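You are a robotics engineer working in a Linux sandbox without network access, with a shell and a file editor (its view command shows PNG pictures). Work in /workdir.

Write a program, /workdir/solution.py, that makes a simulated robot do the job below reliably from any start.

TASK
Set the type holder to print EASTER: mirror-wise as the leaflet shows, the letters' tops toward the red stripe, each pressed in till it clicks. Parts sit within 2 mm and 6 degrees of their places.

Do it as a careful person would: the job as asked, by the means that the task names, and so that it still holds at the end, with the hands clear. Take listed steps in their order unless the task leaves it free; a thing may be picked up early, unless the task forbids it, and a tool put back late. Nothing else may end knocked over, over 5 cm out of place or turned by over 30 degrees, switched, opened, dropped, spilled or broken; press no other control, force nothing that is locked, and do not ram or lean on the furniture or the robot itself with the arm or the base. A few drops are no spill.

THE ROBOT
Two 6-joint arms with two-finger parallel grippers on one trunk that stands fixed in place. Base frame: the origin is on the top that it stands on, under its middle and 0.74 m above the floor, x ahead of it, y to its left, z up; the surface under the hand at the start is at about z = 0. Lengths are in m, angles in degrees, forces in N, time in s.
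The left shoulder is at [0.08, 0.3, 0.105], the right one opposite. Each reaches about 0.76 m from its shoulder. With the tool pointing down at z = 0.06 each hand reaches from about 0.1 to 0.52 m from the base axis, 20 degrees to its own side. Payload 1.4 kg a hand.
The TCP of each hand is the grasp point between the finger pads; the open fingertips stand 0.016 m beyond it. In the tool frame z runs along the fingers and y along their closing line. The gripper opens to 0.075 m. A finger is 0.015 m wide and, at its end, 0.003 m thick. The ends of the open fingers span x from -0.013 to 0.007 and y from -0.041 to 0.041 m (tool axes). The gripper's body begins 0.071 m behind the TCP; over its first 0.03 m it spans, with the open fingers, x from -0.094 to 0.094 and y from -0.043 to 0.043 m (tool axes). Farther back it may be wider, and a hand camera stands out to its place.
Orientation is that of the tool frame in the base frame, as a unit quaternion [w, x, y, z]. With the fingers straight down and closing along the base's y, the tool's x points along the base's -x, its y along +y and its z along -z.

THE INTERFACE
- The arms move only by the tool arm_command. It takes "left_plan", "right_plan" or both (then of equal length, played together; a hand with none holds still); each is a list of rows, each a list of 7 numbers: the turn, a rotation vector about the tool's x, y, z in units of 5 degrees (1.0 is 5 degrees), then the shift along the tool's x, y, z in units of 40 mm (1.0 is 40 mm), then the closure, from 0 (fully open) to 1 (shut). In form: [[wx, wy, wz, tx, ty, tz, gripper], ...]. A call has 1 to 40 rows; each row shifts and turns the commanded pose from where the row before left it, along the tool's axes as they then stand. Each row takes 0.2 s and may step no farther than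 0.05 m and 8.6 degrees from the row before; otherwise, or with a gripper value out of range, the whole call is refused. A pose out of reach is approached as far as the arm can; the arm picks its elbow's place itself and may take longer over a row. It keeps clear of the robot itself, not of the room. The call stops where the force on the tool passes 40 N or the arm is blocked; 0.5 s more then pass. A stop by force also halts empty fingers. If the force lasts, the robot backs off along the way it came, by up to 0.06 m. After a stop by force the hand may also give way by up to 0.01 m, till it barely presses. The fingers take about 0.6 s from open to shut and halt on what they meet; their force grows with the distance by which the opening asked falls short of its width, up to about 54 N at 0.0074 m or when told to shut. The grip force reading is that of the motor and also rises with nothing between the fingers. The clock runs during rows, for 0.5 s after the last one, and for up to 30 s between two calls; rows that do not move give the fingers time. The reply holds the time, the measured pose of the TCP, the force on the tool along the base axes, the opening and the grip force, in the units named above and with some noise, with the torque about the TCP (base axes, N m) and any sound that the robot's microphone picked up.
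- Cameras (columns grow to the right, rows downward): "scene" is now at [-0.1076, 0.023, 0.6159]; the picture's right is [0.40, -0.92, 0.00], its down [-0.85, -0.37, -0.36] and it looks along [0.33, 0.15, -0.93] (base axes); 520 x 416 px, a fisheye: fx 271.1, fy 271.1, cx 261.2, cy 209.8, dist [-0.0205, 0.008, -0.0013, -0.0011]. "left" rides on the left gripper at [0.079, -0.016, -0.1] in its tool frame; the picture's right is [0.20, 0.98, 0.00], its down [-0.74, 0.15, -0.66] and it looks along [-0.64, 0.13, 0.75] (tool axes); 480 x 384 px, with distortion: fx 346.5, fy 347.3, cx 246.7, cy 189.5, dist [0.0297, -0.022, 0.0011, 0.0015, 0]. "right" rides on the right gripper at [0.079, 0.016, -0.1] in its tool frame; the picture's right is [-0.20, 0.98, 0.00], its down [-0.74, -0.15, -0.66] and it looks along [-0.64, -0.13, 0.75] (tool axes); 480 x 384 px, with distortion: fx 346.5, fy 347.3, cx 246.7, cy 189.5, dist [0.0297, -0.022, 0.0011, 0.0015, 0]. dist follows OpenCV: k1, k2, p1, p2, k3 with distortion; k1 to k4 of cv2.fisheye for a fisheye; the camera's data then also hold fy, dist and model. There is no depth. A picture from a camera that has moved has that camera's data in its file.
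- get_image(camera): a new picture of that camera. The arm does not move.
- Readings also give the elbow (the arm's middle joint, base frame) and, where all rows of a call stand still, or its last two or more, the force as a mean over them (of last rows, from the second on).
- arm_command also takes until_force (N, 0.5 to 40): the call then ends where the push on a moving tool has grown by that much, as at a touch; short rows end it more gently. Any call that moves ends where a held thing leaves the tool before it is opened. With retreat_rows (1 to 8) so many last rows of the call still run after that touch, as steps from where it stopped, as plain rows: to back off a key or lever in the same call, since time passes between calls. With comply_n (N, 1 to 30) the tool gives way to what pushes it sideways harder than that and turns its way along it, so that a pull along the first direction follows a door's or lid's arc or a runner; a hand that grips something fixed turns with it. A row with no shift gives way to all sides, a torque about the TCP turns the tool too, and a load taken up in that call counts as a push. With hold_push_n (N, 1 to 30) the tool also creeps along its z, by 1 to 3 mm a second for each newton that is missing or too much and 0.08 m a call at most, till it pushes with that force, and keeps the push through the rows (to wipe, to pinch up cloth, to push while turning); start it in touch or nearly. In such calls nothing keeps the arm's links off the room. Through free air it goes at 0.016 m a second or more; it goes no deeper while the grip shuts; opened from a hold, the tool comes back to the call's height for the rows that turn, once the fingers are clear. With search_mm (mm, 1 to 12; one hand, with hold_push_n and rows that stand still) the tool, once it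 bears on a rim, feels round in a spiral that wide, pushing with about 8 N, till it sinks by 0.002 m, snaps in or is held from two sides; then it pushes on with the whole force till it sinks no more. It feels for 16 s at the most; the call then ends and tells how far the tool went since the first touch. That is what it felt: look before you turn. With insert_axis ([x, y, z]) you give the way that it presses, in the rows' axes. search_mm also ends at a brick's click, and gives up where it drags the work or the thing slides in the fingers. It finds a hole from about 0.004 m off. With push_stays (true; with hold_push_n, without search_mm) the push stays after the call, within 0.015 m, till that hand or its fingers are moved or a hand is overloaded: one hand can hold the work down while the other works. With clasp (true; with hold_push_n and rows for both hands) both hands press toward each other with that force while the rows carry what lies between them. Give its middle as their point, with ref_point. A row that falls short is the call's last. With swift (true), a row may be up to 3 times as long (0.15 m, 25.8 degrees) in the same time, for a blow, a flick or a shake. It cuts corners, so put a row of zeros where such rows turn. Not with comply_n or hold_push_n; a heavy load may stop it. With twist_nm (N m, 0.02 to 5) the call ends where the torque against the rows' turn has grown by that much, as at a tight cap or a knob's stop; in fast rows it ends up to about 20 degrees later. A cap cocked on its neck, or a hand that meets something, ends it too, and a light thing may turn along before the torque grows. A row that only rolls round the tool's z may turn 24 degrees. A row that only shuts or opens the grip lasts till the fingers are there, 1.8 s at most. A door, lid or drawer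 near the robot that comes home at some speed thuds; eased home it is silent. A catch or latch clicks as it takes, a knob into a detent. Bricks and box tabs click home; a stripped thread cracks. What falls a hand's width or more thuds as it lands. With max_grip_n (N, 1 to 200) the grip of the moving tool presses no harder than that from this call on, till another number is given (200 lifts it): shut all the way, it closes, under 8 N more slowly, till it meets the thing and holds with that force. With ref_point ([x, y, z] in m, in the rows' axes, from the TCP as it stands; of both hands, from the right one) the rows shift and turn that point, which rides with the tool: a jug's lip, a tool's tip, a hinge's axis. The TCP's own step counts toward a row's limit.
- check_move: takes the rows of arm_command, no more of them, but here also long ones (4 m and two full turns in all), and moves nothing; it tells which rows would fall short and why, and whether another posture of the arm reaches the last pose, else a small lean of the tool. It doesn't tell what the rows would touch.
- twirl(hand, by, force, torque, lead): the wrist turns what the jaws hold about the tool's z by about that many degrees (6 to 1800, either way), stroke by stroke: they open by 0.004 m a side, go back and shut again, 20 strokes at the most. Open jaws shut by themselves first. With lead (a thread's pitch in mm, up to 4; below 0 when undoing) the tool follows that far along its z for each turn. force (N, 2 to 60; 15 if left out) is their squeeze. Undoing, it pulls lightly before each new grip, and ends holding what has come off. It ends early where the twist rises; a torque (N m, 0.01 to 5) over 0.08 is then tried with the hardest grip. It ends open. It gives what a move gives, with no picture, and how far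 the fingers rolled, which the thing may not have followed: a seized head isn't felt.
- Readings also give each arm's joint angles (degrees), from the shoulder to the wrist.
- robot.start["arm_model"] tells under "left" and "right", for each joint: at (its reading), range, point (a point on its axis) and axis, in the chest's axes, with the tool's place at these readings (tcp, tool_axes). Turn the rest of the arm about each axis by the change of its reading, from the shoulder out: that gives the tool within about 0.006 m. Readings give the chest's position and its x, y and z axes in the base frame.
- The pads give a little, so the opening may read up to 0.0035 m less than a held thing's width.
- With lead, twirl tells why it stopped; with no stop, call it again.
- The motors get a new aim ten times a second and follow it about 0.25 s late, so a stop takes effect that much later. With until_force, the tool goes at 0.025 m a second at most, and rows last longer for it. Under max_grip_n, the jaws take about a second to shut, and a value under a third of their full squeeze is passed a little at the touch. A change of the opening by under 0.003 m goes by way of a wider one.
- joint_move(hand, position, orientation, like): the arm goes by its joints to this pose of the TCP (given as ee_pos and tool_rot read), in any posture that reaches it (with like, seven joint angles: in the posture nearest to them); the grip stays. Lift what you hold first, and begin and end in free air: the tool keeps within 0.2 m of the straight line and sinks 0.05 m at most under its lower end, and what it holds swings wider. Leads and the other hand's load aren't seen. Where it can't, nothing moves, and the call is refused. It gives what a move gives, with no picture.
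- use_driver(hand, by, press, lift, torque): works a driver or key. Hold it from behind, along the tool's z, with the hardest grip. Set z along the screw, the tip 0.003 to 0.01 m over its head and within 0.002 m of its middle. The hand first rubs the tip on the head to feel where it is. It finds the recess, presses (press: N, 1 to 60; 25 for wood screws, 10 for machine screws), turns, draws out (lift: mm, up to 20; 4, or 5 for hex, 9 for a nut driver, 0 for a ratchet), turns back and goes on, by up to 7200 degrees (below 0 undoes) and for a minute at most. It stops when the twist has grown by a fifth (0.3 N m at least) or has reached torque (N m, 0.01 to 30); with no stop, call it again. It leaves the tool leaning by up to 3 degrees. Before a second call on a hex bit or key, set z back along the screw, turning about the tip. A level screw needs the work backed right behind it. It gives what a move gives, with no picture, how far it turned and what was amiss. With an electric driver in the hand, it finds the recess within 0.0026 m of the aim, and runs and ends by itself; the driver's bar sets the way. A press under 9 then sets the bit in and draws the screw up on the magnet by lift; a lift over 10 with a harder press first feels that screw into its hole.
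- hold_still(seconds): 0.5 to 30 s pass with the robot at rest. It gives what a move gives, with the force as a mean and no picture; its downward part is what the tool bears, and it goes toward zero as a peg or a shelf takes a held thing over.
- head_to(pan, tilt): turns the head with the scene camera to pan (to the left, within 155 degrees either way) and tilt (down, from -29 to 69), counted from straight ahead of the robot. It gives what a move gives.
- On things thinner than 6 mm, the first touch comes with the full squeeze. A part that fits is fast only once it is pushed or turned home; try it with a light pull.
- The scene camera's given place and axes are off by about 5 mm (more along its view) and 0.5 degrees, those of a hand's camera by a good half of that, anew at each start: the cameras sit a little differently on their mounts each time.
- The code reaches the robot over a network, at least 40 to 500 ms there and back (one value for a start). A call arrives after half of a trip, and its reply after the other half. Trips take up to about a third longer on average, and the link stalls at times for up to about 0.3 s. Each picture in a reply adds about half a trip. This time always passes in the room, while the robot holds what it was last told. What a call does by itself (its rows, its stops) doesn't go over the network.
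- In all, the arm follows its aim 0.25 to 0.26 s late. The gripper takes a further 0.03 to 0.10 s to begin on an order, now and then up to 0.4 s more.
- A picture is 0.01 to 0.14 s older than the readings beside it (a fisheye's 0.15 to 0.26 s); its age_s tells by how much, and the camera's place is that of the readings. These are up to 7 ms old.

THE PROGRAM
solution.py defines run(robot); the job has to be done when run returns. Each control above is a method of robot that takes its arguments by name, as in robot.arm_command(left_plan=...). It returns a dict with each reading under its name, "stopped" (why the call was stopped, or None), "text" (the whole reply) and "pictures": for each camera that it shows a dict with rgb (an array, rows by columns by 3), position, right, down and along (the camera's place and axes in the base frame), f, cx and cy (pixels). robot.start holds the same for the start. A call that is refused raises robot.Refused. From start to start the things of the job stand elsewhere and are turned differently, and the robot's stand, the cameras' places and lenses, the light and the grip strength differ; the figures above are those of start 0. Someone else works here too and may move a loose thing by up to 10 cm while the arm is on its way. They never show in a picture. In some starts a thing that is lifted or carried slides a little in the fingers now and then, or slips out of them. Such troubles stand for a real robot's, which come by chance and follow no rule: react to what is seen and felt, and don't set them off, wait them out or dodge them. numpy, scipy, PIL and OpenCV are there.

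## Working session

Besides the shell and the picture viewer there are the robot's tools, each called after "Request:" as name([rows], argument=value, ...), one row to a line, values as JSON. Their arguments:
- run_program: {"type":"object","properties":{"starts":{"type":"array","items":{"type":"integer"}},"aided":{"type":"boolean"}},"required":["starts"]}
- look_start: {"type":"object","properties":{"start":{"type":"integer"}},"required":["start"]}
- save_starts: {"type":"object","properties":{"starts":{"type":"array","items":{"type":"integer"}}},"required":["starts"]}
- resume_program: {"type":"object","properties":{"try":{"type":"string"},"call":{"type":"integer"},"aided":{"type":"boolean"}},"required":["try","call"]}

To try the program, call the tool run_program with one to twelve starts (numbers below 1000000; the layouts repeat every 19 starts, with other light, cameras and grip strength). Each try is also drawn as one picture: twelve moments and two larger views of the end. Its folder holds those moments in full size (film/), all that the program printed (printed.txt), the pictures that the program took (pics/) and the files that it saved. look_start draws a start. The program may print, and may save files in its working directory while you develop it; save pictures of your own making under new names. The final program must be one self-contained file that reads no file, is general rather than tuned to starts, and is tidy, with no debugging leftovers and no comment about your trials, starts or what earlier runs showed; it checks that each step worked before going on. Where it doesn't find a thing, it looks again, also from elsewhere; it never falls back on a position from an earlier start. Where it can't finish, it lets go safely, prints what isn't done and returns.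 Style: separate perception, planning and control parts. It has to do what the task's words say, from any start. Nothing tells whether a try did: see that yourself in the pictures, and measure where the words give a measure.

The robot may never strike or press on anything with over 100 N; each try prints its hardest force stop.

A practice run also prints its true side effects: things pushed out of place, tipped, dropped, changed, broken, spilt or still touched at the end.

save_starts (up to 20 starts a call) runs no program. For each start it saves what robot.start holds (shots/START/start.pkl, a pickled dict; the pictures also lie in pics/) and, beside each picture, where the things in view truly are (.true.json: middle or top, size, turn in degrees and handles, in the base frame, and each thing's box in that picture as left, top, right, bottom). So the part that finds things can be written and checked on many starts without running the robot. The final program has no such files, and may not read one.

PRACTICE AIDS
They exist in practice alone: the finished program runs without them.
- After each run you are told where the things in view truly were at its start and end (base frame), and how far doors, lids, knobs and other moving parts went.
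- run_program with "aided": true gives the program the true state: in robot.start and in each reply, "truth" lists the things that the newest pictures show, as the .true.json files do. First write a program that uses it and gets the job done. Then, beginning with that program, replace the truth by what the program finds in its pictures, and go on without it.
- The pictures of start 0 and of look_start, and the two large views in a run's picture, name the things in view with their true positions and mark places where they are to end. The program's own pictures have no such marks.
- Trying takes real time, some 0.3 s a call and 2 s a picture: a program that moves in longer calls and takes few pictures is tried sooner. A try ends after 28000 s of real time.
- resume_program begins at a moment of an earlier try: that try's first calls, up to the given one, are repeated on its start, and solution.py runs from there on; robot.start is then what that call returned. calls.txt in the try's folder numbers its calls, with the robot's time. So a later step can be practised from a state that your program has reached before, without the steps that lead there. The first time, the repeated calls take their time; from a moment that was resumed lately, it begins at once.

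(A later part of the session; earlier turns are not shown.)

```bash
cd /workdir; cat dev/p6*.py
```

```text
# ======================================================================================
# Planning.
# ======================================================================================

HOVER = 32 * MM  # how far the hand waits above where it takes or leaves a block
CLEAR_HEIGHT = 62 * MM  # above all blocks, also the seated ones
CLOSE_UP, OVERVIEW = 85 * MM, 190 * MM  # the hand's heights for looking
GRIP_SLACK = 14 * MM
ENTRY_LEAN = 7  # about each of its level axes, as a block enters its slot
LANDING = np.array([-2.5 * MM, -2.5 * MM, SLOT_DEPTH + 4 * MM])  # its leading corner, from its seated place
YAWS = np.arange(0, 360, 15)
PITCHES = np.arange(-45, 31, 7.5)
# A grasp is a stand, that is the block's orientation under a hand of yaw 0, and the hand's pitch.
STANDS = np.array([turn(Z, yaw) @ rest for rest in RESTING for yaw in (0, 90, 180, 270)])
GRIPS = tool_pose(np.zeros(3), 0, PITCHES) @ shift(-FINGER_TIP * Z)  # fingertips at the block's middle
GRASPS = inverse(STANDS)[:, None] @ GRIPS


def stand_index(poses):
    return np.argmax(np.einsum("...ij,sij->...s", poses[..., :3, :3], STANDS[:, :3, :3]), -1)


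def grip_width(load):
    """The width between the fingers of a block at this pose in the tool's frame."""
    return 2 * BLOCK_HALF[np.argmax(np.abs(load[1, :3]))]


def strain(arm, boxes, tools, opening, hover=HOVER * Z, least_gap=1.5 * MM):
    """The cost of poses of the tool: 0 with room all round, infinite where one can't be had."""
    joints = arm.joints(tools)
    margin = np.minimum(arm.kinematics.margin(joints), arm.margin(shift(hover) @ tools))
    cost, usable = np.full(margin.shape, np.inf), margin > 1.5
    if np.any(usable):
        gaps = clearances(boxes + arm.fixtures(), arm.points(joints[usable], opening))
        tightness = np.where(gaps > least_gap, (np.maximum(0, 10 - gaps / MM) / 6) ** 2, np.inf).sum(-1)
        cost[usable] = tightness + (np.maximum(0, 11 - margin[usable]) / 8) ** 2
    return cost


def pitch_cost(pitch):
    return (pitch / 60) ** 2


@functools.cache
def releases(stand, pitch):
    """Ways to let go of a grasp: (the stand that the block falls into, the hand's pitch, cost)."""
    ways = []
    for roll, (index, released) in itertools.product((0, 90, -90), enumerate(PITCHES)):
        lean = abs(released - PITCHES[pitch] - roll)
        if lean <= (30 if roll else 15):
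            ways.append((stand_index(turn(Y, roll) @ STANDS[stand]), index, 4 * (lean / 30) ** 3))
    return ways


class Planner:
    """The cheapest way from a loose block to its slot.

    A block that a hand can't seat as it lies is put down and taken anew: to turn it, to roll it
    onto another face, or to pass it to the other hand.
    """

    REGRASP = 2.0  # the cost of putting the block down and taking it anew

    def __init__(self, world, arms, letter, slot, place, block=None):
        self.world, self.arms = world, arms
        self.boxes = world.obstacles(without=block)
        self.seats = seated_pose(world.holder, slot) @ turn(Z, np.array([0, 180] if letter in TURNABLE else [0]))
        self.spots = self.free_spots()
        detours = sum(np.linalg.norm(self.spots - end, axis=1) for end in (place, self.seats[0, :3, 3]))
        stances = (shift(self.spots + 11 * MM * Z)[:, None] @ turn(Z, YAWS))[:, :, None] @ GRIPS
        self.stance_costs = {side: strain(arm, self.boxes, stances, 2 * BLOCK_HALF[1] + GRIP_SLACK)
                             + pitch_cost(PITCHES) + detours[:, None, None] / 4 for side, arm in arms.items()}
        seating = {side: np.full(GRASPS.shape[:2], np.inf) for side in arms}
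        for side, stand in itertools.product(arms, range(4)):
            seating[side][stand] = self.seating_costs(side, inverse(GRASPS[stand])).min(0)
        # What is left to pay with the block held in each grasp, and with it lying at each spot.
        self.held_costs = seating
        for _ in range(5):
            self.lying_costs = self.costs_of_lying()
            self.held_costs = {side: np.minimum(seating[side], self.costs_of_putting_down(side)) for side in arms}

    def free_spots(self):
        """Places with a flat floor and room round them."""
        spots = box_grid([0.10, -0.36, 0], [0.46, 0.36, 0], (10, 19, 1))
        spots[:, 2] = self.world.floor_height(spots)
        around = spots[:, None] + box_grid([-30 * MM, -30 * MM, 5 * MM], [30 * MM, 30 * MM, 5 * MM], (5, 5, 1))
        flat = np.ptp(self.world.floor_height(around), axis=1) < MM
        free = clearances(self.boxes + ROBOT_BOXES, around).min(1) > 2 * MM
        return spots[flat & free & (spots[:, 2] < HOLDER_TOP - MM)]

    def seating_costs(self, side, loads):
        """For each seat, the costs of setting in a block that is at these poses in the tool's frame."""
        tools = self.seats[:, None] @ inverse(loads)
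        leans = np.degrees(np.arccos(np.clip(-tools[..., 2, 2], -1, 1)))
        costs = strain(self.arms[side], self.boxes, shift(2 * MM * Z) @ tools, grip_width(loads[0]) + 4 * MM)
        return np.where(leans < 36, costs + 4 * pitch_cost(leans), np.inf)

    def costs_of_lying(self):
        """By stand, spot and the yaw of the hand that left the block there."""
        costs = np.inf
        for side, quarter in itertools.product(self.arms, range(4)):
            stances = np.roll(self.stance_costs[side], -quarter * len(YAWS) // 4, 1)
            held = self.held_costs[side][stand_index(turn(Z, -90 * quarter) @ STANDS)]
            costs = np.minimum(costs, (stances + held[:, None, None]).min(-1))
        return costs + self.REGRASP

    def costs_of_putting_down(self, side):
        """By the stand and the pitch of the grasp in which this hand holds the block."""
        cheapest = (self.stance_costs[side] + self.lying_costs[..., None]).min((1, 2), initial=np.inf)
        return np.array([[min(cheapest[falls, released] + cost for falls, released, cost in releases(stand, pitch))
                          for pitch in range(len(PITCHES))] for stand in range(len(STANDS))])

    def grasps(self, block):
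        """The ways to take a block: (cost, side, tool in the block's frame, the way up)."""
        options = []
        for side, stand in itertools.product(self.arms, range(len(STANDS))):
            up = block.pose[:3, :3] @ STANDS[stand, 2, :3]
            if up[2] > 0.65:
                opening = grip_width(inverse(GRASPS[stand, 0])) + GRIP_SLACK
                costs = strain(self.arms[side], self.boxes, block.pose @ GRASPS[stand], opening, HOVER * up)
                costs += pitch_cost(PITCHES) + self.held_costs[side][stand]
                options += [(cost, side, grasp, up) for cost, grasp in zip(costs, GRASPS[stand]) if cost < np.inf]
        return options

    def destinations(self, side, load):
        """Where to bring a block that is at load in the tool's frame: (cost, its pose, is a seat)."""
        misfits = pose_gap(GRASPS.reshape(-1, 4, 4), inverse(load))[1]
        stand, pitch = np.unravel_index(np.argmin(misfits), GRASPS.shape[:2])
        slid = max(0, np.linalg.norm(load[:3, 3] - FINGER_TIP * Z) - 5 * MM) / MM
        seating = self.seating_costs(side, load[None])[:, 0]
        options = [(cost + slid, seat, True) for cost, seat in zip(seating, self.seats)]
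        for falls, released, extra in releases(stand, pitch):
            stances = self.stance_costs[side][..., released]
            costs = stances + extra + np.minimum(self.lying_costs[falls], 1000)
            for spot, yaw in zip(*np.unravel_index(np.argsort(costs, None)[:8], costs.shape)):
                pose = turn(Z, YAWS[yaw]) @ turn(Y, PITCHES[released] - PITCHES[pitch]) @ STANDS[stand]
                options.append((costs[spot, yaw], shift(self.spots[spot] + half_height(pose) * Z) @ pose, False))
        return [option for option in options if option[0] < np.inf]


class Chooser:
    """Puts options in the order of their costs; with each setback it departs more from that order."""

    def __init__(self):
        self.setbacks = 0
        self.random = np.random.default_rng(0)

    def ranked(self, options):
        """Options are tuples that begin with their cost, which is left off."""
        spread = 0.8 * max(0, min(self.setbacks, 6) - 1)
        return [option[1:] for option in sorted(options, key=lambda option: option[0] + spread * self.random.random())]


def viewpoints(arm, world, pose, height):
    """Poses from which a hand's camera sees a thing at this pose, best also its upper face, with their costs.

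    The camera looks down at a slant, as only the sides of an upright block show its colour.
    """
    place = pose[:3, 3]
    yaws, pitches, heights, rises = box_grid([0, -30, height, 0], [345, 15, 1.3 * height, 0.29], (24, 4, 2, 3)).T
    tools = tool_pose(heights[:, None] * Z, yaws, pitches)
    cameras = tools @ inverse(arm.tool_in_camera)
    rays = unit(cameras[:, :3, 2] - rises[:, None] * cameras[:, :3, 1])
    distances = (place[2] - cameras[:, 2, 3]) / rays[:, 2]
    tools[:, :2, 3] = (place - cameras[:, :3, 3] - distances[:, None] * rays)[:, :2]
    sight_lines = place - np.linspace(0.2, 1, 9)[:, None] * (distances[:, None] * rays)[:, None]
    costs = strain(arm, world.obstacles(), tools, FULL_OPENING, 0 * Z, least_gap=12 * MM)
    costs += 12 * distances + pitch_cost(pitches)
    costs += 6 * np.maximum(0, 0.5 + rays @ pose[:3, 2]) + 25 * np.maximum(0, -0.91 - rays[:, 2])
    costs += np.maximum(0, 3 - clearances(arm.fixtures(), sight_lines).min(1) / (10 * MM))
    return tools[costs < np.inf], costs[costs < np.inf]


def novelty_cost(tools, earlier):
    """Is high for poses that look the same way as earlier ones did."""
    return sum(np.maximum(0, 1.6 - pose_gap(tools, other)[1] / 90) ** 2 for other in earlier)


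def park_pose(arm):
    """Off to the arm's own side, out of the scene camera's view of the table."""
    foot = arm.kinematics.points[0]
    azimuth = 50 * np.sign(foot[1])
    return tool_pose(apply(turn(Z, azimuth), 0.18 * X) + [*foot[:2], 0.12], azimuth)


def joint_path(arm, waypoints, step):
    """Postures at most step and 7 degrees apart, from the first waypoint through the others."""
    path = [waypoints[0]]
    for start, end in zip(waypoints, waypoints[1:]):
        tools = arm.kinematics.forward(np.linspace(start, end, 11))
        distances, angles = pose_gap(tools[:-1], tools[1:])
        steps = max(1, int(np.ceil(10 * max(distances.max() / step, angles.max() / 7))))
        path += list(np.linspace(start, end, 1 + steps)[1:])


def plan_routes(arm, world, start, end, opening, load):
    """Ways that keep above all blocks and clear of the rest, each as four postures.

    Each further way begins and ends otherwise than those before it, if it can.
    """
    boxes = world.obstacles() + arm.fixtures()
    foot = arm.kinematics.points[0]
    home = arm.joints(tool_pose([foot[0] + 0.19, 0.74 * foot[1], 0.12], 0))

    def sweep(first, second):
        return arm.points(joint_path(arm, [first, second], 12 * MM), opening, load)

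    def retreats(joints):
        """Higher postures on the way home, each with the room on the way there."""
        shares, rises = np.array([(0, 0), (0, 20), (0.12, 0), (0.25, 10), (0.5, 10), (1, 0)]).T
        postures = joints + shares[:, None] * (home - joints) * [1, 1, 1, 1, 1, 0]
        lacks = np.maximum(0, CLEAR_HEIGHT - arm.points(postures, opening, load)[..., 2].min(-1))
        postures = arm.joints(shift((lacks + rises * MM)[:, None] * Z) @ arm.tool(postures))
        postures = [*postures[arm.kinematics.margin(postures) > 1], joints]
        return [(via, clearances(boxes, sweep(joints, via)).min()) for via in postures]

    @functools.cache
    def room(pair):
        (out, out_room), (into, into_room) = exits[pair[0]], entries[pair[1]]
        # An end that is tight in itself only must not get tighter.
        ends = min(out_room + max(0, 15 * MM - exits[-1][1]), into_room + max(0, 15 * MM - entries[-1][1]))
        points = sweep(out, into)
        headroom = max(points[..., 2].min() - CLEAR_HEIGHT + 18 * MM, 3 * MM)
        return min(ends, headroom, clearances(boxes, points).min())

    exits, entries = retreats(start), retreats(end)
    pairs = sorted(itertools.product(range(len(exits)), range(len(entries))), key=sum)
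    while pairs:
        best = next((pair for pair in pairs if room(pair) > 13 * MM), None) or max(pairs, key=room)
        if room(best) <= 0:
            return
        yield start, exits[best[0]][0], entries[best[1]][0], end
        pairs.remove(best)
        pairs.sort(key=lambda pair: np.equal(pair, best).sum())


def leaning(corner, offset, share=1.0):
    """A block's pose in the frame of its seat, with one lower corner (two signs) leading.

    offset is where that corner is from its seated place, counted toward the corner and up.
    """
    about, lean = BLOCK_HALF * [*corner, -1], share * ENTRY_LEAN
    tilt = turn(Y, lean * corner[0], about) @ turn(X, -lean * corner[1], about)
    return shift(np.multiply(offset, [*corner, 1])) @ tilt


def corner_offset(corner, pose):
    """The offset, as in leaning, of a block at this pose in the frame of its seat."""
    point = BLOCK_HALF * [*corner, -1]
    return (apply(pose, point) - point) * [*corner, 1]


def entry_corners(arm, world, seat, load):
    """The corners by which a held block can enter its slot, best first; away from seated ones it lands more freely."""
    corners = box_grid([-1, -1], [1, 1], (2, 2))
    poses = seat @ np.array([leaning(corner, LANDING) for corner in corners])
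    costs = strain(arm, world.obstacles(), poses @ inverse(load), grip_width(load), 10 * MM * Z)
    costs += 2 * ((corners[:, 0] * (seat[:3, 0] @ world.holder[:3, 0])) < 0)
    return [corners[index] for index in np.argsort(costs) if costs[index] < np.inf]
```

```bash
cd /workdir; cat dev/p7*.py
```

```text
# ======================================================================================
# Control.
# ======================================================================================

ROW_UNITS = np.r_[np.radians([5] * 3), [40 * MM] * 3]
MOST_ROWS = 40
BUMP_FORCE = 12  # N; ends a move near things
LIGHT_FORCE = 1.5  # N; keeps a block in touch and lets it slide


class Setback(Exception):
    """A step did not work out. The job goes on from a fresh look at the table."""


class Hand:
    """Moves one arm by true poses and looks through its camera."""

    def __init__(self, robot, side):
        self.robot, self.side, self.reply = robot, side, robot.start
        chest = pose_of(np.array(robot.start["chest axes"]).T, robot.start["chest position"])
        self.arm = Arm(Kinematics(robot.start["arm_model"][side], chest),
                       inverse(self.reading) @ View(robot.start["pictures"][side]).read_pose)
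        self.closure = 0.0
        self.white = USUAL_WHITE
        self.fingertip_sightings = []
        self.knows_fingertips = False
        self.calibrated = False
        self.failed_calibrations = 0
        self.clicked = False
        self.load = None  # the block that it holds, with its pose in the camera's frame
        self.view_of(robot.start["pictures"][side])

    @property
    def reading(self):
        w, x, y, z = self.reply[self.side + "_tool_rot"]
        return pose_of(Rotation.from_quat([x, y, z, w]).as_matrix(), self.reply[self.side + "_ee_pos"])

    @property
    def opening(self):
        return self.reply[self.side + "_finger_gap"]

    @property
    def joints(self):
        return self.arm.kinematics.solve(self.reading)

    @property
    def camera(self):
        return self.arm.camera(self.joints)

    @property
    def tool(self):
        return self.arm.tool(self.joints)

    @property
    def load_in_tool(self):
        return self.load and inverse(self.arm.tool_in_camera) @ self.load.pose

    def view_of(self, picture):
        """The first pictures with open fingers also tell where the tool is from the camera."""
        view, sightings = View(picture, self.white), self.fingertip_sightings
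        if self.opening > FULL_OPENING - MM and (len(sightings) < 8 or not self.knows_fingertips):
            nominal = inverse(self.arm.mount)
            sightings.append([find_fingertip(view, nominal, apex) for apex in FINGER_APEXES])
            tool = locate_tool(view, nominal, sightings)
            if tool is not None:
                self.arm.tool_in_camera, self.knows_fingertips = tool, True
        hide_hand(view, self.arm.tool_in_camera, self.opening + 2 * MM)
        return view

    def look(self):
        reply = self.robot.get_image(camera=self.side)
        self.listen(reply)
        return self.view_of(reply["pictures"][self.side])

    def listen(self, reply):
        """A slot's latch snaps as it takes a block and pops as it lets it go."""
        for sound in re.findall("snap|click|pop", str(reply.get("heard"))):
            self.clicked = sound != "pop"

    def measure_load(self, view):
        """Measures how the block sits in the fingers; tells whether it could."""
        seen = follow_block(view, self.load.letter, self.load.pose, self.arm.tool_in_camera[:3, 1])
        if seen:
            self.load.pose = seen.pose
            self.load.read |= seen.read
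        return bool(seen)

    def command(self, rows, **options):
        """Plays rows and tells why they were stopped, if they were."""
        self.reply = self.robot.arm_command(**{self.side + "_plan": rows}, **options)
        self.listen(self.reply)
        if self.load and self.opening < 1.5 * BLOCK_HALF.min():
            letter, self.load = self.load.letter, None
            raise Setback(f"the {letter} slipped out of the fingers")
        return self.reply["stopped"]

    def rows(self, postures):
        tools = self.arm.kinematics.forward(postures)
        twists = pose_twist(inverse(tools[:-1]) @ tools[1:]) / ROW_UNITS
        return [[*map(float, twist), self.closure] for twist in twists]

    def still(self, count):
        return [[0.0] * 6 + [self.closure]] * count

    def postures(self, *tools):
        postures = self.arm.joints(np.array(tools))
        if self.arm.kinematics.margin(postures).min() < -4:
            raise Setback(f"a place is out of the {self.side} arm's reach")
        return postures

    def move(self, tool, step=10 * MM, **options):
        """A short straight move. Tells why it was stopped, if it was."""
        rows = self.rows(joint_path(self.arm, [self.joints, *self.postures(tool)], step))
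        return self.command(rows[:MOST_ROWS - 1] + self.still(1), **options)

    def lift(self, up=Z):
        """Straight up to where the hand waits, or as far toward that as the arm reaches."""
        tools = shift(np.linspace(HOVER, 0, 5)[:, None] * up) @ self.tool
        reached = tools[self.arm.margin(tools) > -2]
        if len(reached):
            self.move(reached[0])

    def press(self, force, *tools):
        """Presses down, while the arm's aim takes the steps from one of these poses to the next."""
        down = unit(self.rows(self.postures(self.tool, shift(-3 * MM * Z) @ self.tool))[0][3:6])
        rows = self.rows(joint_path(self.arm, self.postures(*tools), 1.5 * MM)) if tools else self.still(7)
        self.command(rows[:MOST_ROWS - 3] + self.still(3), hold_push_n=force, insert_axis=down.tolist())

    def free_way(self, world, goals, opening):
        """Postures on a way to the first goal that the robot finds free, also on to the second; or None.

        The way comes in two parts: away from where the hand is, and on from there.
        """
        routes = plan_routes(self.arm, world, self.joints, goals[0], opening, self.load_in_tool)
        for start, out, into, end in itertools.islice(routes, 4):
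            parts = [joint_path(self.arm, leg, 32 * MM) for leg in ([start, out], [out, out, into, into, end])]
            path = np.concatenate(parts)
            samples = path[np.linspace(0, len(path) - 1, min(len(path), MOST_ROWS)).astype(int)]
            verdict = self.robot.check_move(**{self.side + "_plan": self.rows(np.r_[samples, goals[1:]])})
            if not verdict.get(self.side + " hand would fall short"):
                return parts
        return None

    def travel(self, world, tool, opening=None, onward=None):
        """Goes round all obstacles to a pose, if there is a way there and on to the pose onward."""
        goals = self.arm.joints(np.array([tool, tool if onward is None else onward]))
        if self.arm.kinematics.margin(goals).min() < 0:
            return False
        way = self.free_way(world, goals, max(self.opening, opening or 0))
        if way is None:
            return False
        away, across = way
        rows = self.rows(away)
        if opening is not None:
            self.closure = float(1 - opening / FULL_OPENING)
        rows += self.rows(across) + self.still(2)
        for first in range(0, len(rows), MOST_ROWS):
            stopped = self.command(rows[first:first + MOST_ROWS])
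            if stopped:
                raise Setback(stopped)
        if not is_near(self.tool, tool, 5 * MM, 3):
            self.move(tool)
        return True

    def swing_to(self, tool):
        """Leaves it to the robot to find a way out of a posture that no straight move gets the arm out of."""
        joints = self.postures(tool)[0]
        reading = self.arm.kinematics.forward(joints)
        x, y, z, w = Rotation.from_matrix(reading[:3, :3]).as_quat().tolist()
        self.reply = self.robot.joint_move(hand=self.side, position=reading[:3, 3].tolist(), orientation=[w, x, y, z],
                                           like=np.insert(joints, 2, 0).tolist())
        if not is_near(self.tool, tool, 25 * MM, 15):
            raise Setback(f"the {self.side} arm finds no way aside")

    def grip(self, opening):
        self.closure = float(1 - opening / FULL_OPENING)
        self.command(self.still(2))

    def let_go(self):
        self.load = None
        self.grip(min(self.opening + GRIP_SLACK, FULL_OPENING))
        self.lift()


class Lookout:
    """Keeps what is known of the table up to date, with the head and with one hand at a time."""

    SEARCH_PLACES = box_grid([0.13, -0.36, 0.015], [0.39, 0.36, 0.015], (3, 5, 1))

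    def __init__(self, robot):
        self.robot = robot
        self.hands = {side: Hand(robot, side) for side in ("right", "left")}
        self.hand = self.hands["right"]  # the one at work; the other is parked
        self.world = World()
        self.chooser = Chooser()
        self.white = USUAL_WHITE
        self.pan = None

    @property
    def arms(self):
        """The arms to work with: one that keeps failing to learn its errors leaves the work to the other."""
        fewest = min(hand.failed_calibrations for hand in self.hands.values())
        return {side: hand.arm for side, hand in self.hands.items()
                if hand.calibrated or hand.failed_calibrations < fewest + 2}

    def start_afresh(self):
        """Forgets the setbacks so far."""
        self.chooser.setbacks = 0
        for hand in self.hands.values():
            hand.failed_calibrations = 0

    def park(self, hand):
        pose, opening = park_pose(hand.arm), None if hand.load else FULL_OPENING
        if not is_near(hand.tool, pose, 25 * MM, 15) and not hand.travel(self.world, pose, opening):
            hand.lift()
            if not hand.travel(self.world, pose, opening):
                hand.swing_to(pose)

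    def use(self, side):
        """Sets a hand to work, with the other one out of its way."""
        if side != self.hand.side:
            self.park(self.hand)
            self.hand = self.hands[side]
        if not self.hand.calibrated and not self.calibrate(self.hand):
            self.hand.arm.unlearn()
            self.hand.failed_calibrations += 1
            raise Setback(f"the {side} hand can't find the holder from enough sides")
        return self.hand

    def scene_view(self, pan):
        if pan != self.pan:
            self.robot.head_to(pan=pan, tilt=60)
            self.robot.hold_still(seconds=0.5)
            self.pan = pan
        return View(self.robot.get_image(camera="scene")["pictures"]["scene"], self.white)

    def survey(self):
        """Parks the arms and finds all things anew in the scene picture."""
        world = self.world
        for hand in (self.hand, *self.hands.values()):
            self.park(hand)
        yaw = 0 if world.holder is None else angle_about(Z, X, world.holder[:3, 0])
        searches = [] if world.holder is None else [(0, 10)]
        for pan, spread in searches + [(0, 180), (-25, 180), (25, 180)]:
            view = self.scene_view(pan)
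            view.hidden |= leaflet_mask(view, view.read_pose, world)
            fit = find_holder(view, view.read_pose, yaw + np.arange(-spread, spread + 1, 5), world.filled)
            if shows_holder(fit):
                break
        else:
            raise Setback("the type holder is not to be seen")
        world.holder = levelled(view.read_pose @ fit.pose, HOLDER_TOP)
        self.white = white_point(view, fit.pose)
        view = self.scene_view(pan)
        world.board, world.leaflet = find_board(view, view.read_pose), find_leaflet(view, view.read_pose)
        world.blocks = spot_blocks(view, view.read_pose, world)

    def ranked_viewpoints(self, arms, pose, earlier, height):
        """Some good ways to see a thing, from elsewhere than earlier: (side, the tool's pose)."""
        options = []
        for side, arm in arms.items():
            tools, costs = viewpoints(arm, self.world, pose, height)
            costs = costs + novelty_cost(tools, earlier) + 0.4 * (side != self.hand.side) + 0.3 * (side == "left")
            costs += np.abs(arm.joints(tools) - self.hands[side].joints).max(-1, initial=0) / 500
            options += [(cost, side, tool) for cost, tool in zip(costs, tools)]
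        return self.chooser.ranked(options)[:40:3]

    def go_to_see(self, pose, earlier=(), height=CLOSE_UP):
        """Brings a hand to where it sees a thing, and gives that hand; or None."""
        for side, tool in self.ranked_viewpoints(self.arms, pose, earlier, height):
            if self.use(side).travel(self.world, tool, FULL_OPENING):
                return self.hand
        return None

    def calibrate(self, hand):
        """Shows a parked hand the bare table, then the holder from several sides. Tells whether it learnt enough."""
        arm, holder, earlier = hand.arm, self.world.holder, []
        arm.unlearn()
        hand.look()
        for along in (0, 30, -30, 0, 50, -50, 0):
            stops = self.ranked_viewpoints({hand.side: arm}, holder @ shift(along * MM * X), earlier, CLOSE_UP)
            if not any(hand.travel(self.world, tool, FULL_OPENING) for _, tool in stops):
                continue
            earlier.append(hand.tool)
            view = hand.look()
            fit = fit_holder(view, inverse(hand.camera) @ holder, (9 if arm.sightings else 18) * MM, self.world.filled)
            if shows_holder(fit):
                if arm.learn(hand.joints, holder, fit.pose) > 4:
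                    return False
                hand.white = white_point(view, fit.pose)
            if (len(arm.sightings) >= 4 and hand.knows_fingertips) or len(earlier) > len(arm.sightings) + 1:
                break
        hand.calibrated = len(arm.sightings) >= 4
        return hand.calibrated

    def inspect(self, pose, letter, patience):
        """The block of this letter near a pose, seen from so many sides that its letter shows; or None."""
        earlier, sightings, best = [], [], None
        while len(earlier) < (4 if best else patience) and not (best and best.read):
            hand = self.go_to_see(pose, earlier)
            if not hand:
                break
            earlier.append(hand.tool)
            view, place = hand.look(), pose[:3, 3]
            seen = blocks_in_view(view, hand.camera, self.world, place, 0.12)
            seen = [block for block in seen if block.quality > 1.45]
            for block in seen:
                self.world.note(block)
            mine = [block for block in seen if block.letter == letter]
            if mine:
                block = min(mine, key=lambda block: np.linalg.norm(block.place - place))
                if np.linalg.norm(block.place - place) > 15 * MM:
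                    sightings.clear()
                sightings.append((view, hand.camera))
                best = block if block.read else settle_stand(block, sightings)
                pose = best.pose
        if best:
            best.pose = rested(best.pose)
            self.world.note(best)
        return best

    def hints(self, letter, near):
        """Ever wider guesses of where a block of this letter lies, each with the looks that it is worth."""
        def by_nearness(poses):
            return sorted(poses, key=lambda pose: level_distance(pose[:3, 3], near))
< truncated lines 326-344 >
...se, letter, patience)
            if block:
                return block
        self.chooser.setbacks += 4
        raise Setback(f"no {letter} is to be seen")

    def inspect_neighbours(self, block):
        """Replaces the rough blocks next to this one by what a close look shows."""
        world = self.world
        for other in list(world.blocks):
            if other in world.blocks and not other.exact and level_distance(other.place, block.place) < 60 * MM:
                self.inspect(other.pose, other.letter, 2)
                world.blocks = [kept for kept in world.blocks if kept is not other]
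        world.note(block)

    def track_block(self, block, may_turn=False):
        """Measures anew the block that the hand is about to take; tells whether it showed.

        A view of a plain face, or one from between the fingers, tells too little of how it is turned.
        """
        camera = self.hand.camera
        seen = follow_block(self.hand.look(), block.letter, inverse(camera) @ block.pose, Z @ camera[:3, :3])
        if not seen:
            return False
        pose = camera @ seen.pose
        if may_turn and seen.read:
            block.pose = rested(pose)
        elif is_near(pose, block.pose, 22 * MM, 15):
            block.pose = pose_of(block.pose[:3, :3], pose[:3, 3])
        else:
            return False
        return True

    def sight_holder(self, view):
        """The holder's pose as the hand sees it now."""
        hand, world = self.hand, self.world
        covered = view.outline(apply(hand.load.pose, BLOCK_CORNERS), 4) if hand.load else 0
        fit = fit_holder(view, inverse(hand.camera) @ world.holder, 6 * MM, world.filled, covered)
        if not shows_holder(fit, expected=True) or is_off_by_a_slot(view, fit, world.filled, covered):
            raise Setback("the holder is not where it was")
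        world.holder = levelled(hand.camera @ fit.pose, HOLDER_TOP)
        return hand.camera @ fit.pose

    def unseen_slots(self):
        """Reads the holder with a hand's camera. Gives the slots in which the right letter does not show."""
        unseen, earlier = set(range(len(WORD))), []
        for _ in range(4):
            place = np.mean([seated_pose(self.world.holder, slot)[:3, 3] for slot in unseen], 0)
            hand = self.go_to_see(shift(place), earlier)
            if not hand:
                break
            earlier.append(hand.tool)
            view = hand.look()
            holder = inverse(hand.camera) @ self.sight_holder(view)
            unseen = {slot for slot in unseen if not shows_letter(view, WORD[slot], seated_pose(holder, slot))}
            if not unseen & self.world.filled:
                break
        return unseen


class Insertion:
    """Sets the block in the hand, which waits over its slot, into that slot.

    The arm is too soft to meet the slot's play. So the block leans, lands with one corner well
    inside the slot, and slides till that corner lies against both walls; then it stands up.
    """

    AT_WALL = -0.6 * MM
    LONGEST_STROKE = 18 * MM

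    def __init__(self, lookout, seat):
        self.lookout, self.hand, self.letter = lookout, lookout.hand, lookout.hand.load.letter
        self.seat, self.seat_in_holder = seat, inverse(lookout.world.holder) @ seat

    def tool_for(self, pose):
        """The tool's pose for a pose of the block in the frame of its seat."""
        return self.seat @ pose @ inverse(self.hand.load_in_tool)

    def measure(self, view):
        """The block's pose in the frame of its seat."""
        self.seat = self.lookout.sight_holder(view) @ self.seat_in_holder
        return inverse(self.seat) @ self.hand.camera @ self.hand.load.pose

    def steer(self, pose, tolerance):
        """Brings the block to a pose in the air; tells whether it came near without a touch."""
        for _ in range(4):
            if self.hand.move(self.tool_for(pose), until_force=BUMP_FORCE):
                return False
            view = self.hand.look()
            if pose[2, 3] > HOVER - 2 * MM and not self.hand.measure_load(view):
                raise Setback(f"the {self.letter} does not show well in the fingers")
            reached = self.measure(view)
            if is_near(reached, pose, tolerance, 2):
                break
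        return face_match(view, self.letter, self.hand.load.pose) > 0.65 and is_near(reached, pose, 2.5 * tolerance, 4)

    def slide_in(self, corner):
        """From the landing pose on till the block stands upright, with a light push all the way."""
        hand, aim = self.hand, LANDING
        hand.press(LIGHT_FORCE)
        for _ in range(6):
            view = hand.look()
            if hand.clicked:
                break
            offset = corner_offset(corner, self.measure(view))
            short = offset[:2] < self.AT_WALL
            if offset[2] < SLOT_DEPTH / 4 or not short.any():
                break
            stroke = np.r_[np.where(short, 3 * MM - offset[:2], -0.15 * aim[:2]), 0]
            before, aim = aim, np.minimum(aim + stroke, self.LONGEST_STROKE)
            hand.press(LIGHT_FORCE, *(self.tool_for(leaning(corner, at)) for at in (before, aim)))
        stages = ((aim, 1), (aim * [0.4, 0.4, 1], 0), (aim * Z, 0))
        hand.press(LIGHT_FORCE, *(self.tool_for(leaning(corner, *stage)) for stage in stages))

    def press_home(self):
        """Tells whether the block is down in its slot; it is pressed there till it clicks."""
        hand = self.hand
        hand.press(10)
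        is_down = hand.clicked or self.measure(hand.look())[2, 3] < SLOT_DEPTH / 2
        if is_down and not hand.clicked:
            hand.press(18)
        hand.press(LIGHT_FORCE)
        return is_down

    def push_on_top(self, force):
        """Presses the block, which the hand has let go of, with the tips of the shut fingers."""
        hand = self.hand
        on_top = pose_of(hand.tool[:3, :3], apply(self.seat, BLOCK_HALF[2] * Z)) @ shift(-FINGER_TIP * Z)
        hand.move(shift(HOVER * Z) @ on_top)
        hand.grip(0)
        if hand.opening > 5 * MM:
            hand.let_go()
            raise Setback(f"the fingers are not clear of the {self.letter}")
        hand.move(shift(10 * MM * Z) @ on_top, until_force=BUMP_FORCE)
        hand.press(force)
        hand.press(LIGHT_FORCE)
        hand.lift()

    def run(self):
        hand = self.hand
        corners = entry_corners(hand.arm, self.lookout.world, self.seat, hand.load_in_tool)[:2]
        hand.clicked = False
        for corner in 2 * corners:
            if (self.steer(leaning(corner, LANDING * [1, 1, 0] + HOVER * Z), 3 * MM)
                    and self.steer(leaning(corner, LANDING), 1.6 * MM)):
                self.slide_in(corner)
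                if self.press_home():
                    return
            hand.move(shift(self.seat[2, 3] * Z + HOVER * Z - (hand.camera @ hand.load.pose)[2, 3] * Z) @ hand.tool)
        raise Setback(f"the {self.letter} does not find its slot")


class Job:
    """Sets the word, letter by letter."""

    STEPS_PER_LETTER = 16
    SETBACKS_PER_LETTER = 9

    def __init__(self, robot):
        self.troubles = (Setback, robot.Refused)
        self.lookout = Lookout(robot)
        self.world, self.chooser = self.lookout.world, self.lookout.chooser
        self.unclicked = set()

    def planner(self, slot, place, block=None):
        return Planner(self.world, self.lookout.arms, WORD[slot], slot, place, block)

    def hover_over(self, block, slot):
        """Brings a hand over a block. Gives the tool's pose in the block's frame and the way up."""
        grasps = self.planner(slot, block.place, block).grasps(block)
        if not grasps:
            self.lookout.inspect_neighbours(block)
            grasps = self.planner(slot, block.place, block).grasps(block)
        for side, grasp, up in self.chooser.ranked(grasps)[:24]:
            opening, tool = grip_width(inverse(grasp)) + GRIP_SLACK, block.pose @ grasp
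            if self.lookout.use(side).travel(self.world, shift(HOVER * up) @ tool, opening, onward=tool):
                return grasp, up
        raise Setback(f"no hand can take the {block.letter}")

    def approach(self, block, slot):
        """As hover_over, and once more if the block looks different from there."""
        for _ in range(2):
            grasp, up = self.hover_over(block, slot)
            expected = block.pose
            if not self.lookout.track_block(block, may_turn=True):
                break
            if is_near(block.pose, expected, 14 * MM, 8):
                return grasp, up
        raise Setback(f"the {block.letter} is not where it was")

    def pick(self, block, slot):
        """Takes a block, steering the fingers by what the hand's camera sees of it."""
        grasp, up = self.approach(block, slot)
        hand, width = self.lookout.hand, grip_width(inverse(grasp))
        for height, tolerance in ((HOVER, 5 * MM), (0, 2.5 * MM)):
            for _ in range(3):
                tool = shift(height * up) @ block.pose @ grasp
                if is_near(hand.tool, tool, tolerance, 3):
                    break
                if hand.move(tool, until_force=BUMP_FORCE):
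                    raise Setback(f"the fingers met something on their way to the {block.letter}")
                if not self.lookout.track_block(block) and height:
                    raise Setback(f"the {block.letter} is not where it was")
        hand.grip(0)
        if not -4.5 * MM < hand.opening - width < 2.5 * MM:
            hand.grip(width + GRIP_SLACK)
            raise Setback(f"the fingers did not close on the {block.letter}")
        self.world.blocks.remove(block)
        hand.load = Block(block.letter, inverse(hand.camera) @ block.pose, True, block.read)
        hand.lift(up)

    def deliver(self, slot, may_seat):
        """Takes the block in the hand to its slot, or to where it is best taken anew. Gives that place."""
        hand = self.lookout.hand
        may_seat = hand.measure_load(hand.look()) and hand.load.read and may_seat
        load = hand.load_in_tool
        options = self.chooser.ranked(self.planner(slot, hand.tool[:3, 3]).destinations(hand.side, load))
        for pose, is_seat in [option for option in options if may_seat or not option[1]][:10]:
            if hand.travel(self.world, shift(HOVER * Z) @ pose @ inverse(load), onward=pose @ inverse(load)):
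                if is_seat:
                    self.seat(hand, slot, pose)
                else:
                    self.put_down(hand, pose)
                return pose[:3, 3]
        raise Setback(f"the {hand.load.letter} can't be brought anywhere")

    def put_down(self, hand, pose):
        """Lowers the block till it touches and lets go, if the spot is still free."""
        view, letter = hand.look(), hand.load.letter
        hand.measure_load(view)
        view.hidden |= view.outline(apply(hand.load.pose, BLOCK_CORNERS), 6)
        if blocks_in_view(view, hand.camera, self.world, pose[:3, 3], 35 * MM):
            raise Setback(f"a block lies where the {letter} was to be put")
        tool = pose @ inverse(hand.load_in_tool)
        if not hand.move(shift(7 * MM * Z) @ tool, until_force=BUMP_FORCE):
            hand.move(shift(-5 * MM * Z) @ tool, 1.5 * MM, until_force=4)
        elif (hand.tool - tool)[2, 3] > 9 * MM:
            raise Setback(f"something is in the way of the {letter}")
        self.world.note(Block(letter, pose))
        hand.let_go()

    def seat(self, hand, slot, pose):
        """A block that neither clicks nor shows in its seat still counts as loose, and so is taken anew."""
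        insertion = Insertion(self.lookout, pose)
        insertion.run()
        self.world.filled.add(slot)
        self.attempt(hand.let_go)
        for force in (15, 25):
            if not hand.clicked:
                self.attempt(insertion.push_on_top, force)
        if hand.clicked:
            return
        if slot in self.proofread():
            self.world.filled.remove(slot)
            self.world.note(Block(WORD[slot], pose))
            self.chooser.setbacks += 2
        else:
            self.unclicked.add(slot)

    def set_letter(self, slot):
        """Works at one slot till it is filled or the steps are used up."""
        lookout, letter = self.lookout, WORD[slot]
        near, stale, failures = None, True, 0
        lookout.start_afresh()
        for _ in range(self.STEPS_PER_LETTER):
            try:
                if stale:
                    lookout.survey()
                    stale = False
                if not lookout.hand.load:
                    self.pick(lookout.find(letter, self.world.holder[:3, 3] if near is None else near), slot)
                    failures = 0
                near = self.deliver(slot, may_seat=failures < 2)
            except self.troubles as trouble:
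                print(f"Setback with the {letter}: {trouble}")
                stale, failures = True, failures + 1
                self.chooser.setbacks += 1
            if slot in self.world.filled or self.chooser.setbacks >= self.SETBACKS_PER_LETTER:
                break
        if lookout.hand.load:
            self.attempt(self.give_up, slot)

    def give_up(self, slot):
        """Leaves the hand empty: the block goes to a free spot, or else straight down till it touches."""
        hand = self.lookout.hand
        self.attempt(self.deliver, slot, False)
        if hand.load:
            hand.move(shift(-hand.tool[2, 3] * Z) @ hand.tool, 4 * MM, until_force=6)
            hand.let_go()

    def attempt(self, step, *arguments):
        """The result of a step, or None after a setback."""
        try:
            return step(*arguments)
        except self.troubles as trouble:
            print(f"Setback: {trouble}")
            return None

    def proofread(self):
        """The slots in which the right letter was not seen."""
        unseen = self.attempt(self.lookout.unseen_slots)
        if unseen is None:
            self.attempt(self.lookout.survey)
            unseen = self.attempt(self.lookout.unseen_slots)
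        return self.world.filled if unseen is None else unseen

    def run(self):
        slots = range(len(WORD))
        for slot in [*slots, *slots]:
            if slot not in self.world.filled:
                self.set_letter(slot)
        unseen = self.proofread()
        self.attempt(self.lookout.park, self.lookout.hand)
        faults = {"not set": set(slots) - self.world.filled, "no click was heard": self.unclicked,
                  "not seen in its slot": self.world.filled & unseen}
        for fault, faulty in faults.items():
            for slot in sorted(faulty):
                print(f"Not done: letter {slot + 1} ({WORD[slot]}), {fault}.")
        if not any(faults.values()):
            print(f"{WORD} is set: each letter clicked in and was seen in its slot.")


def run(robot):
    Job(robot).run()
```

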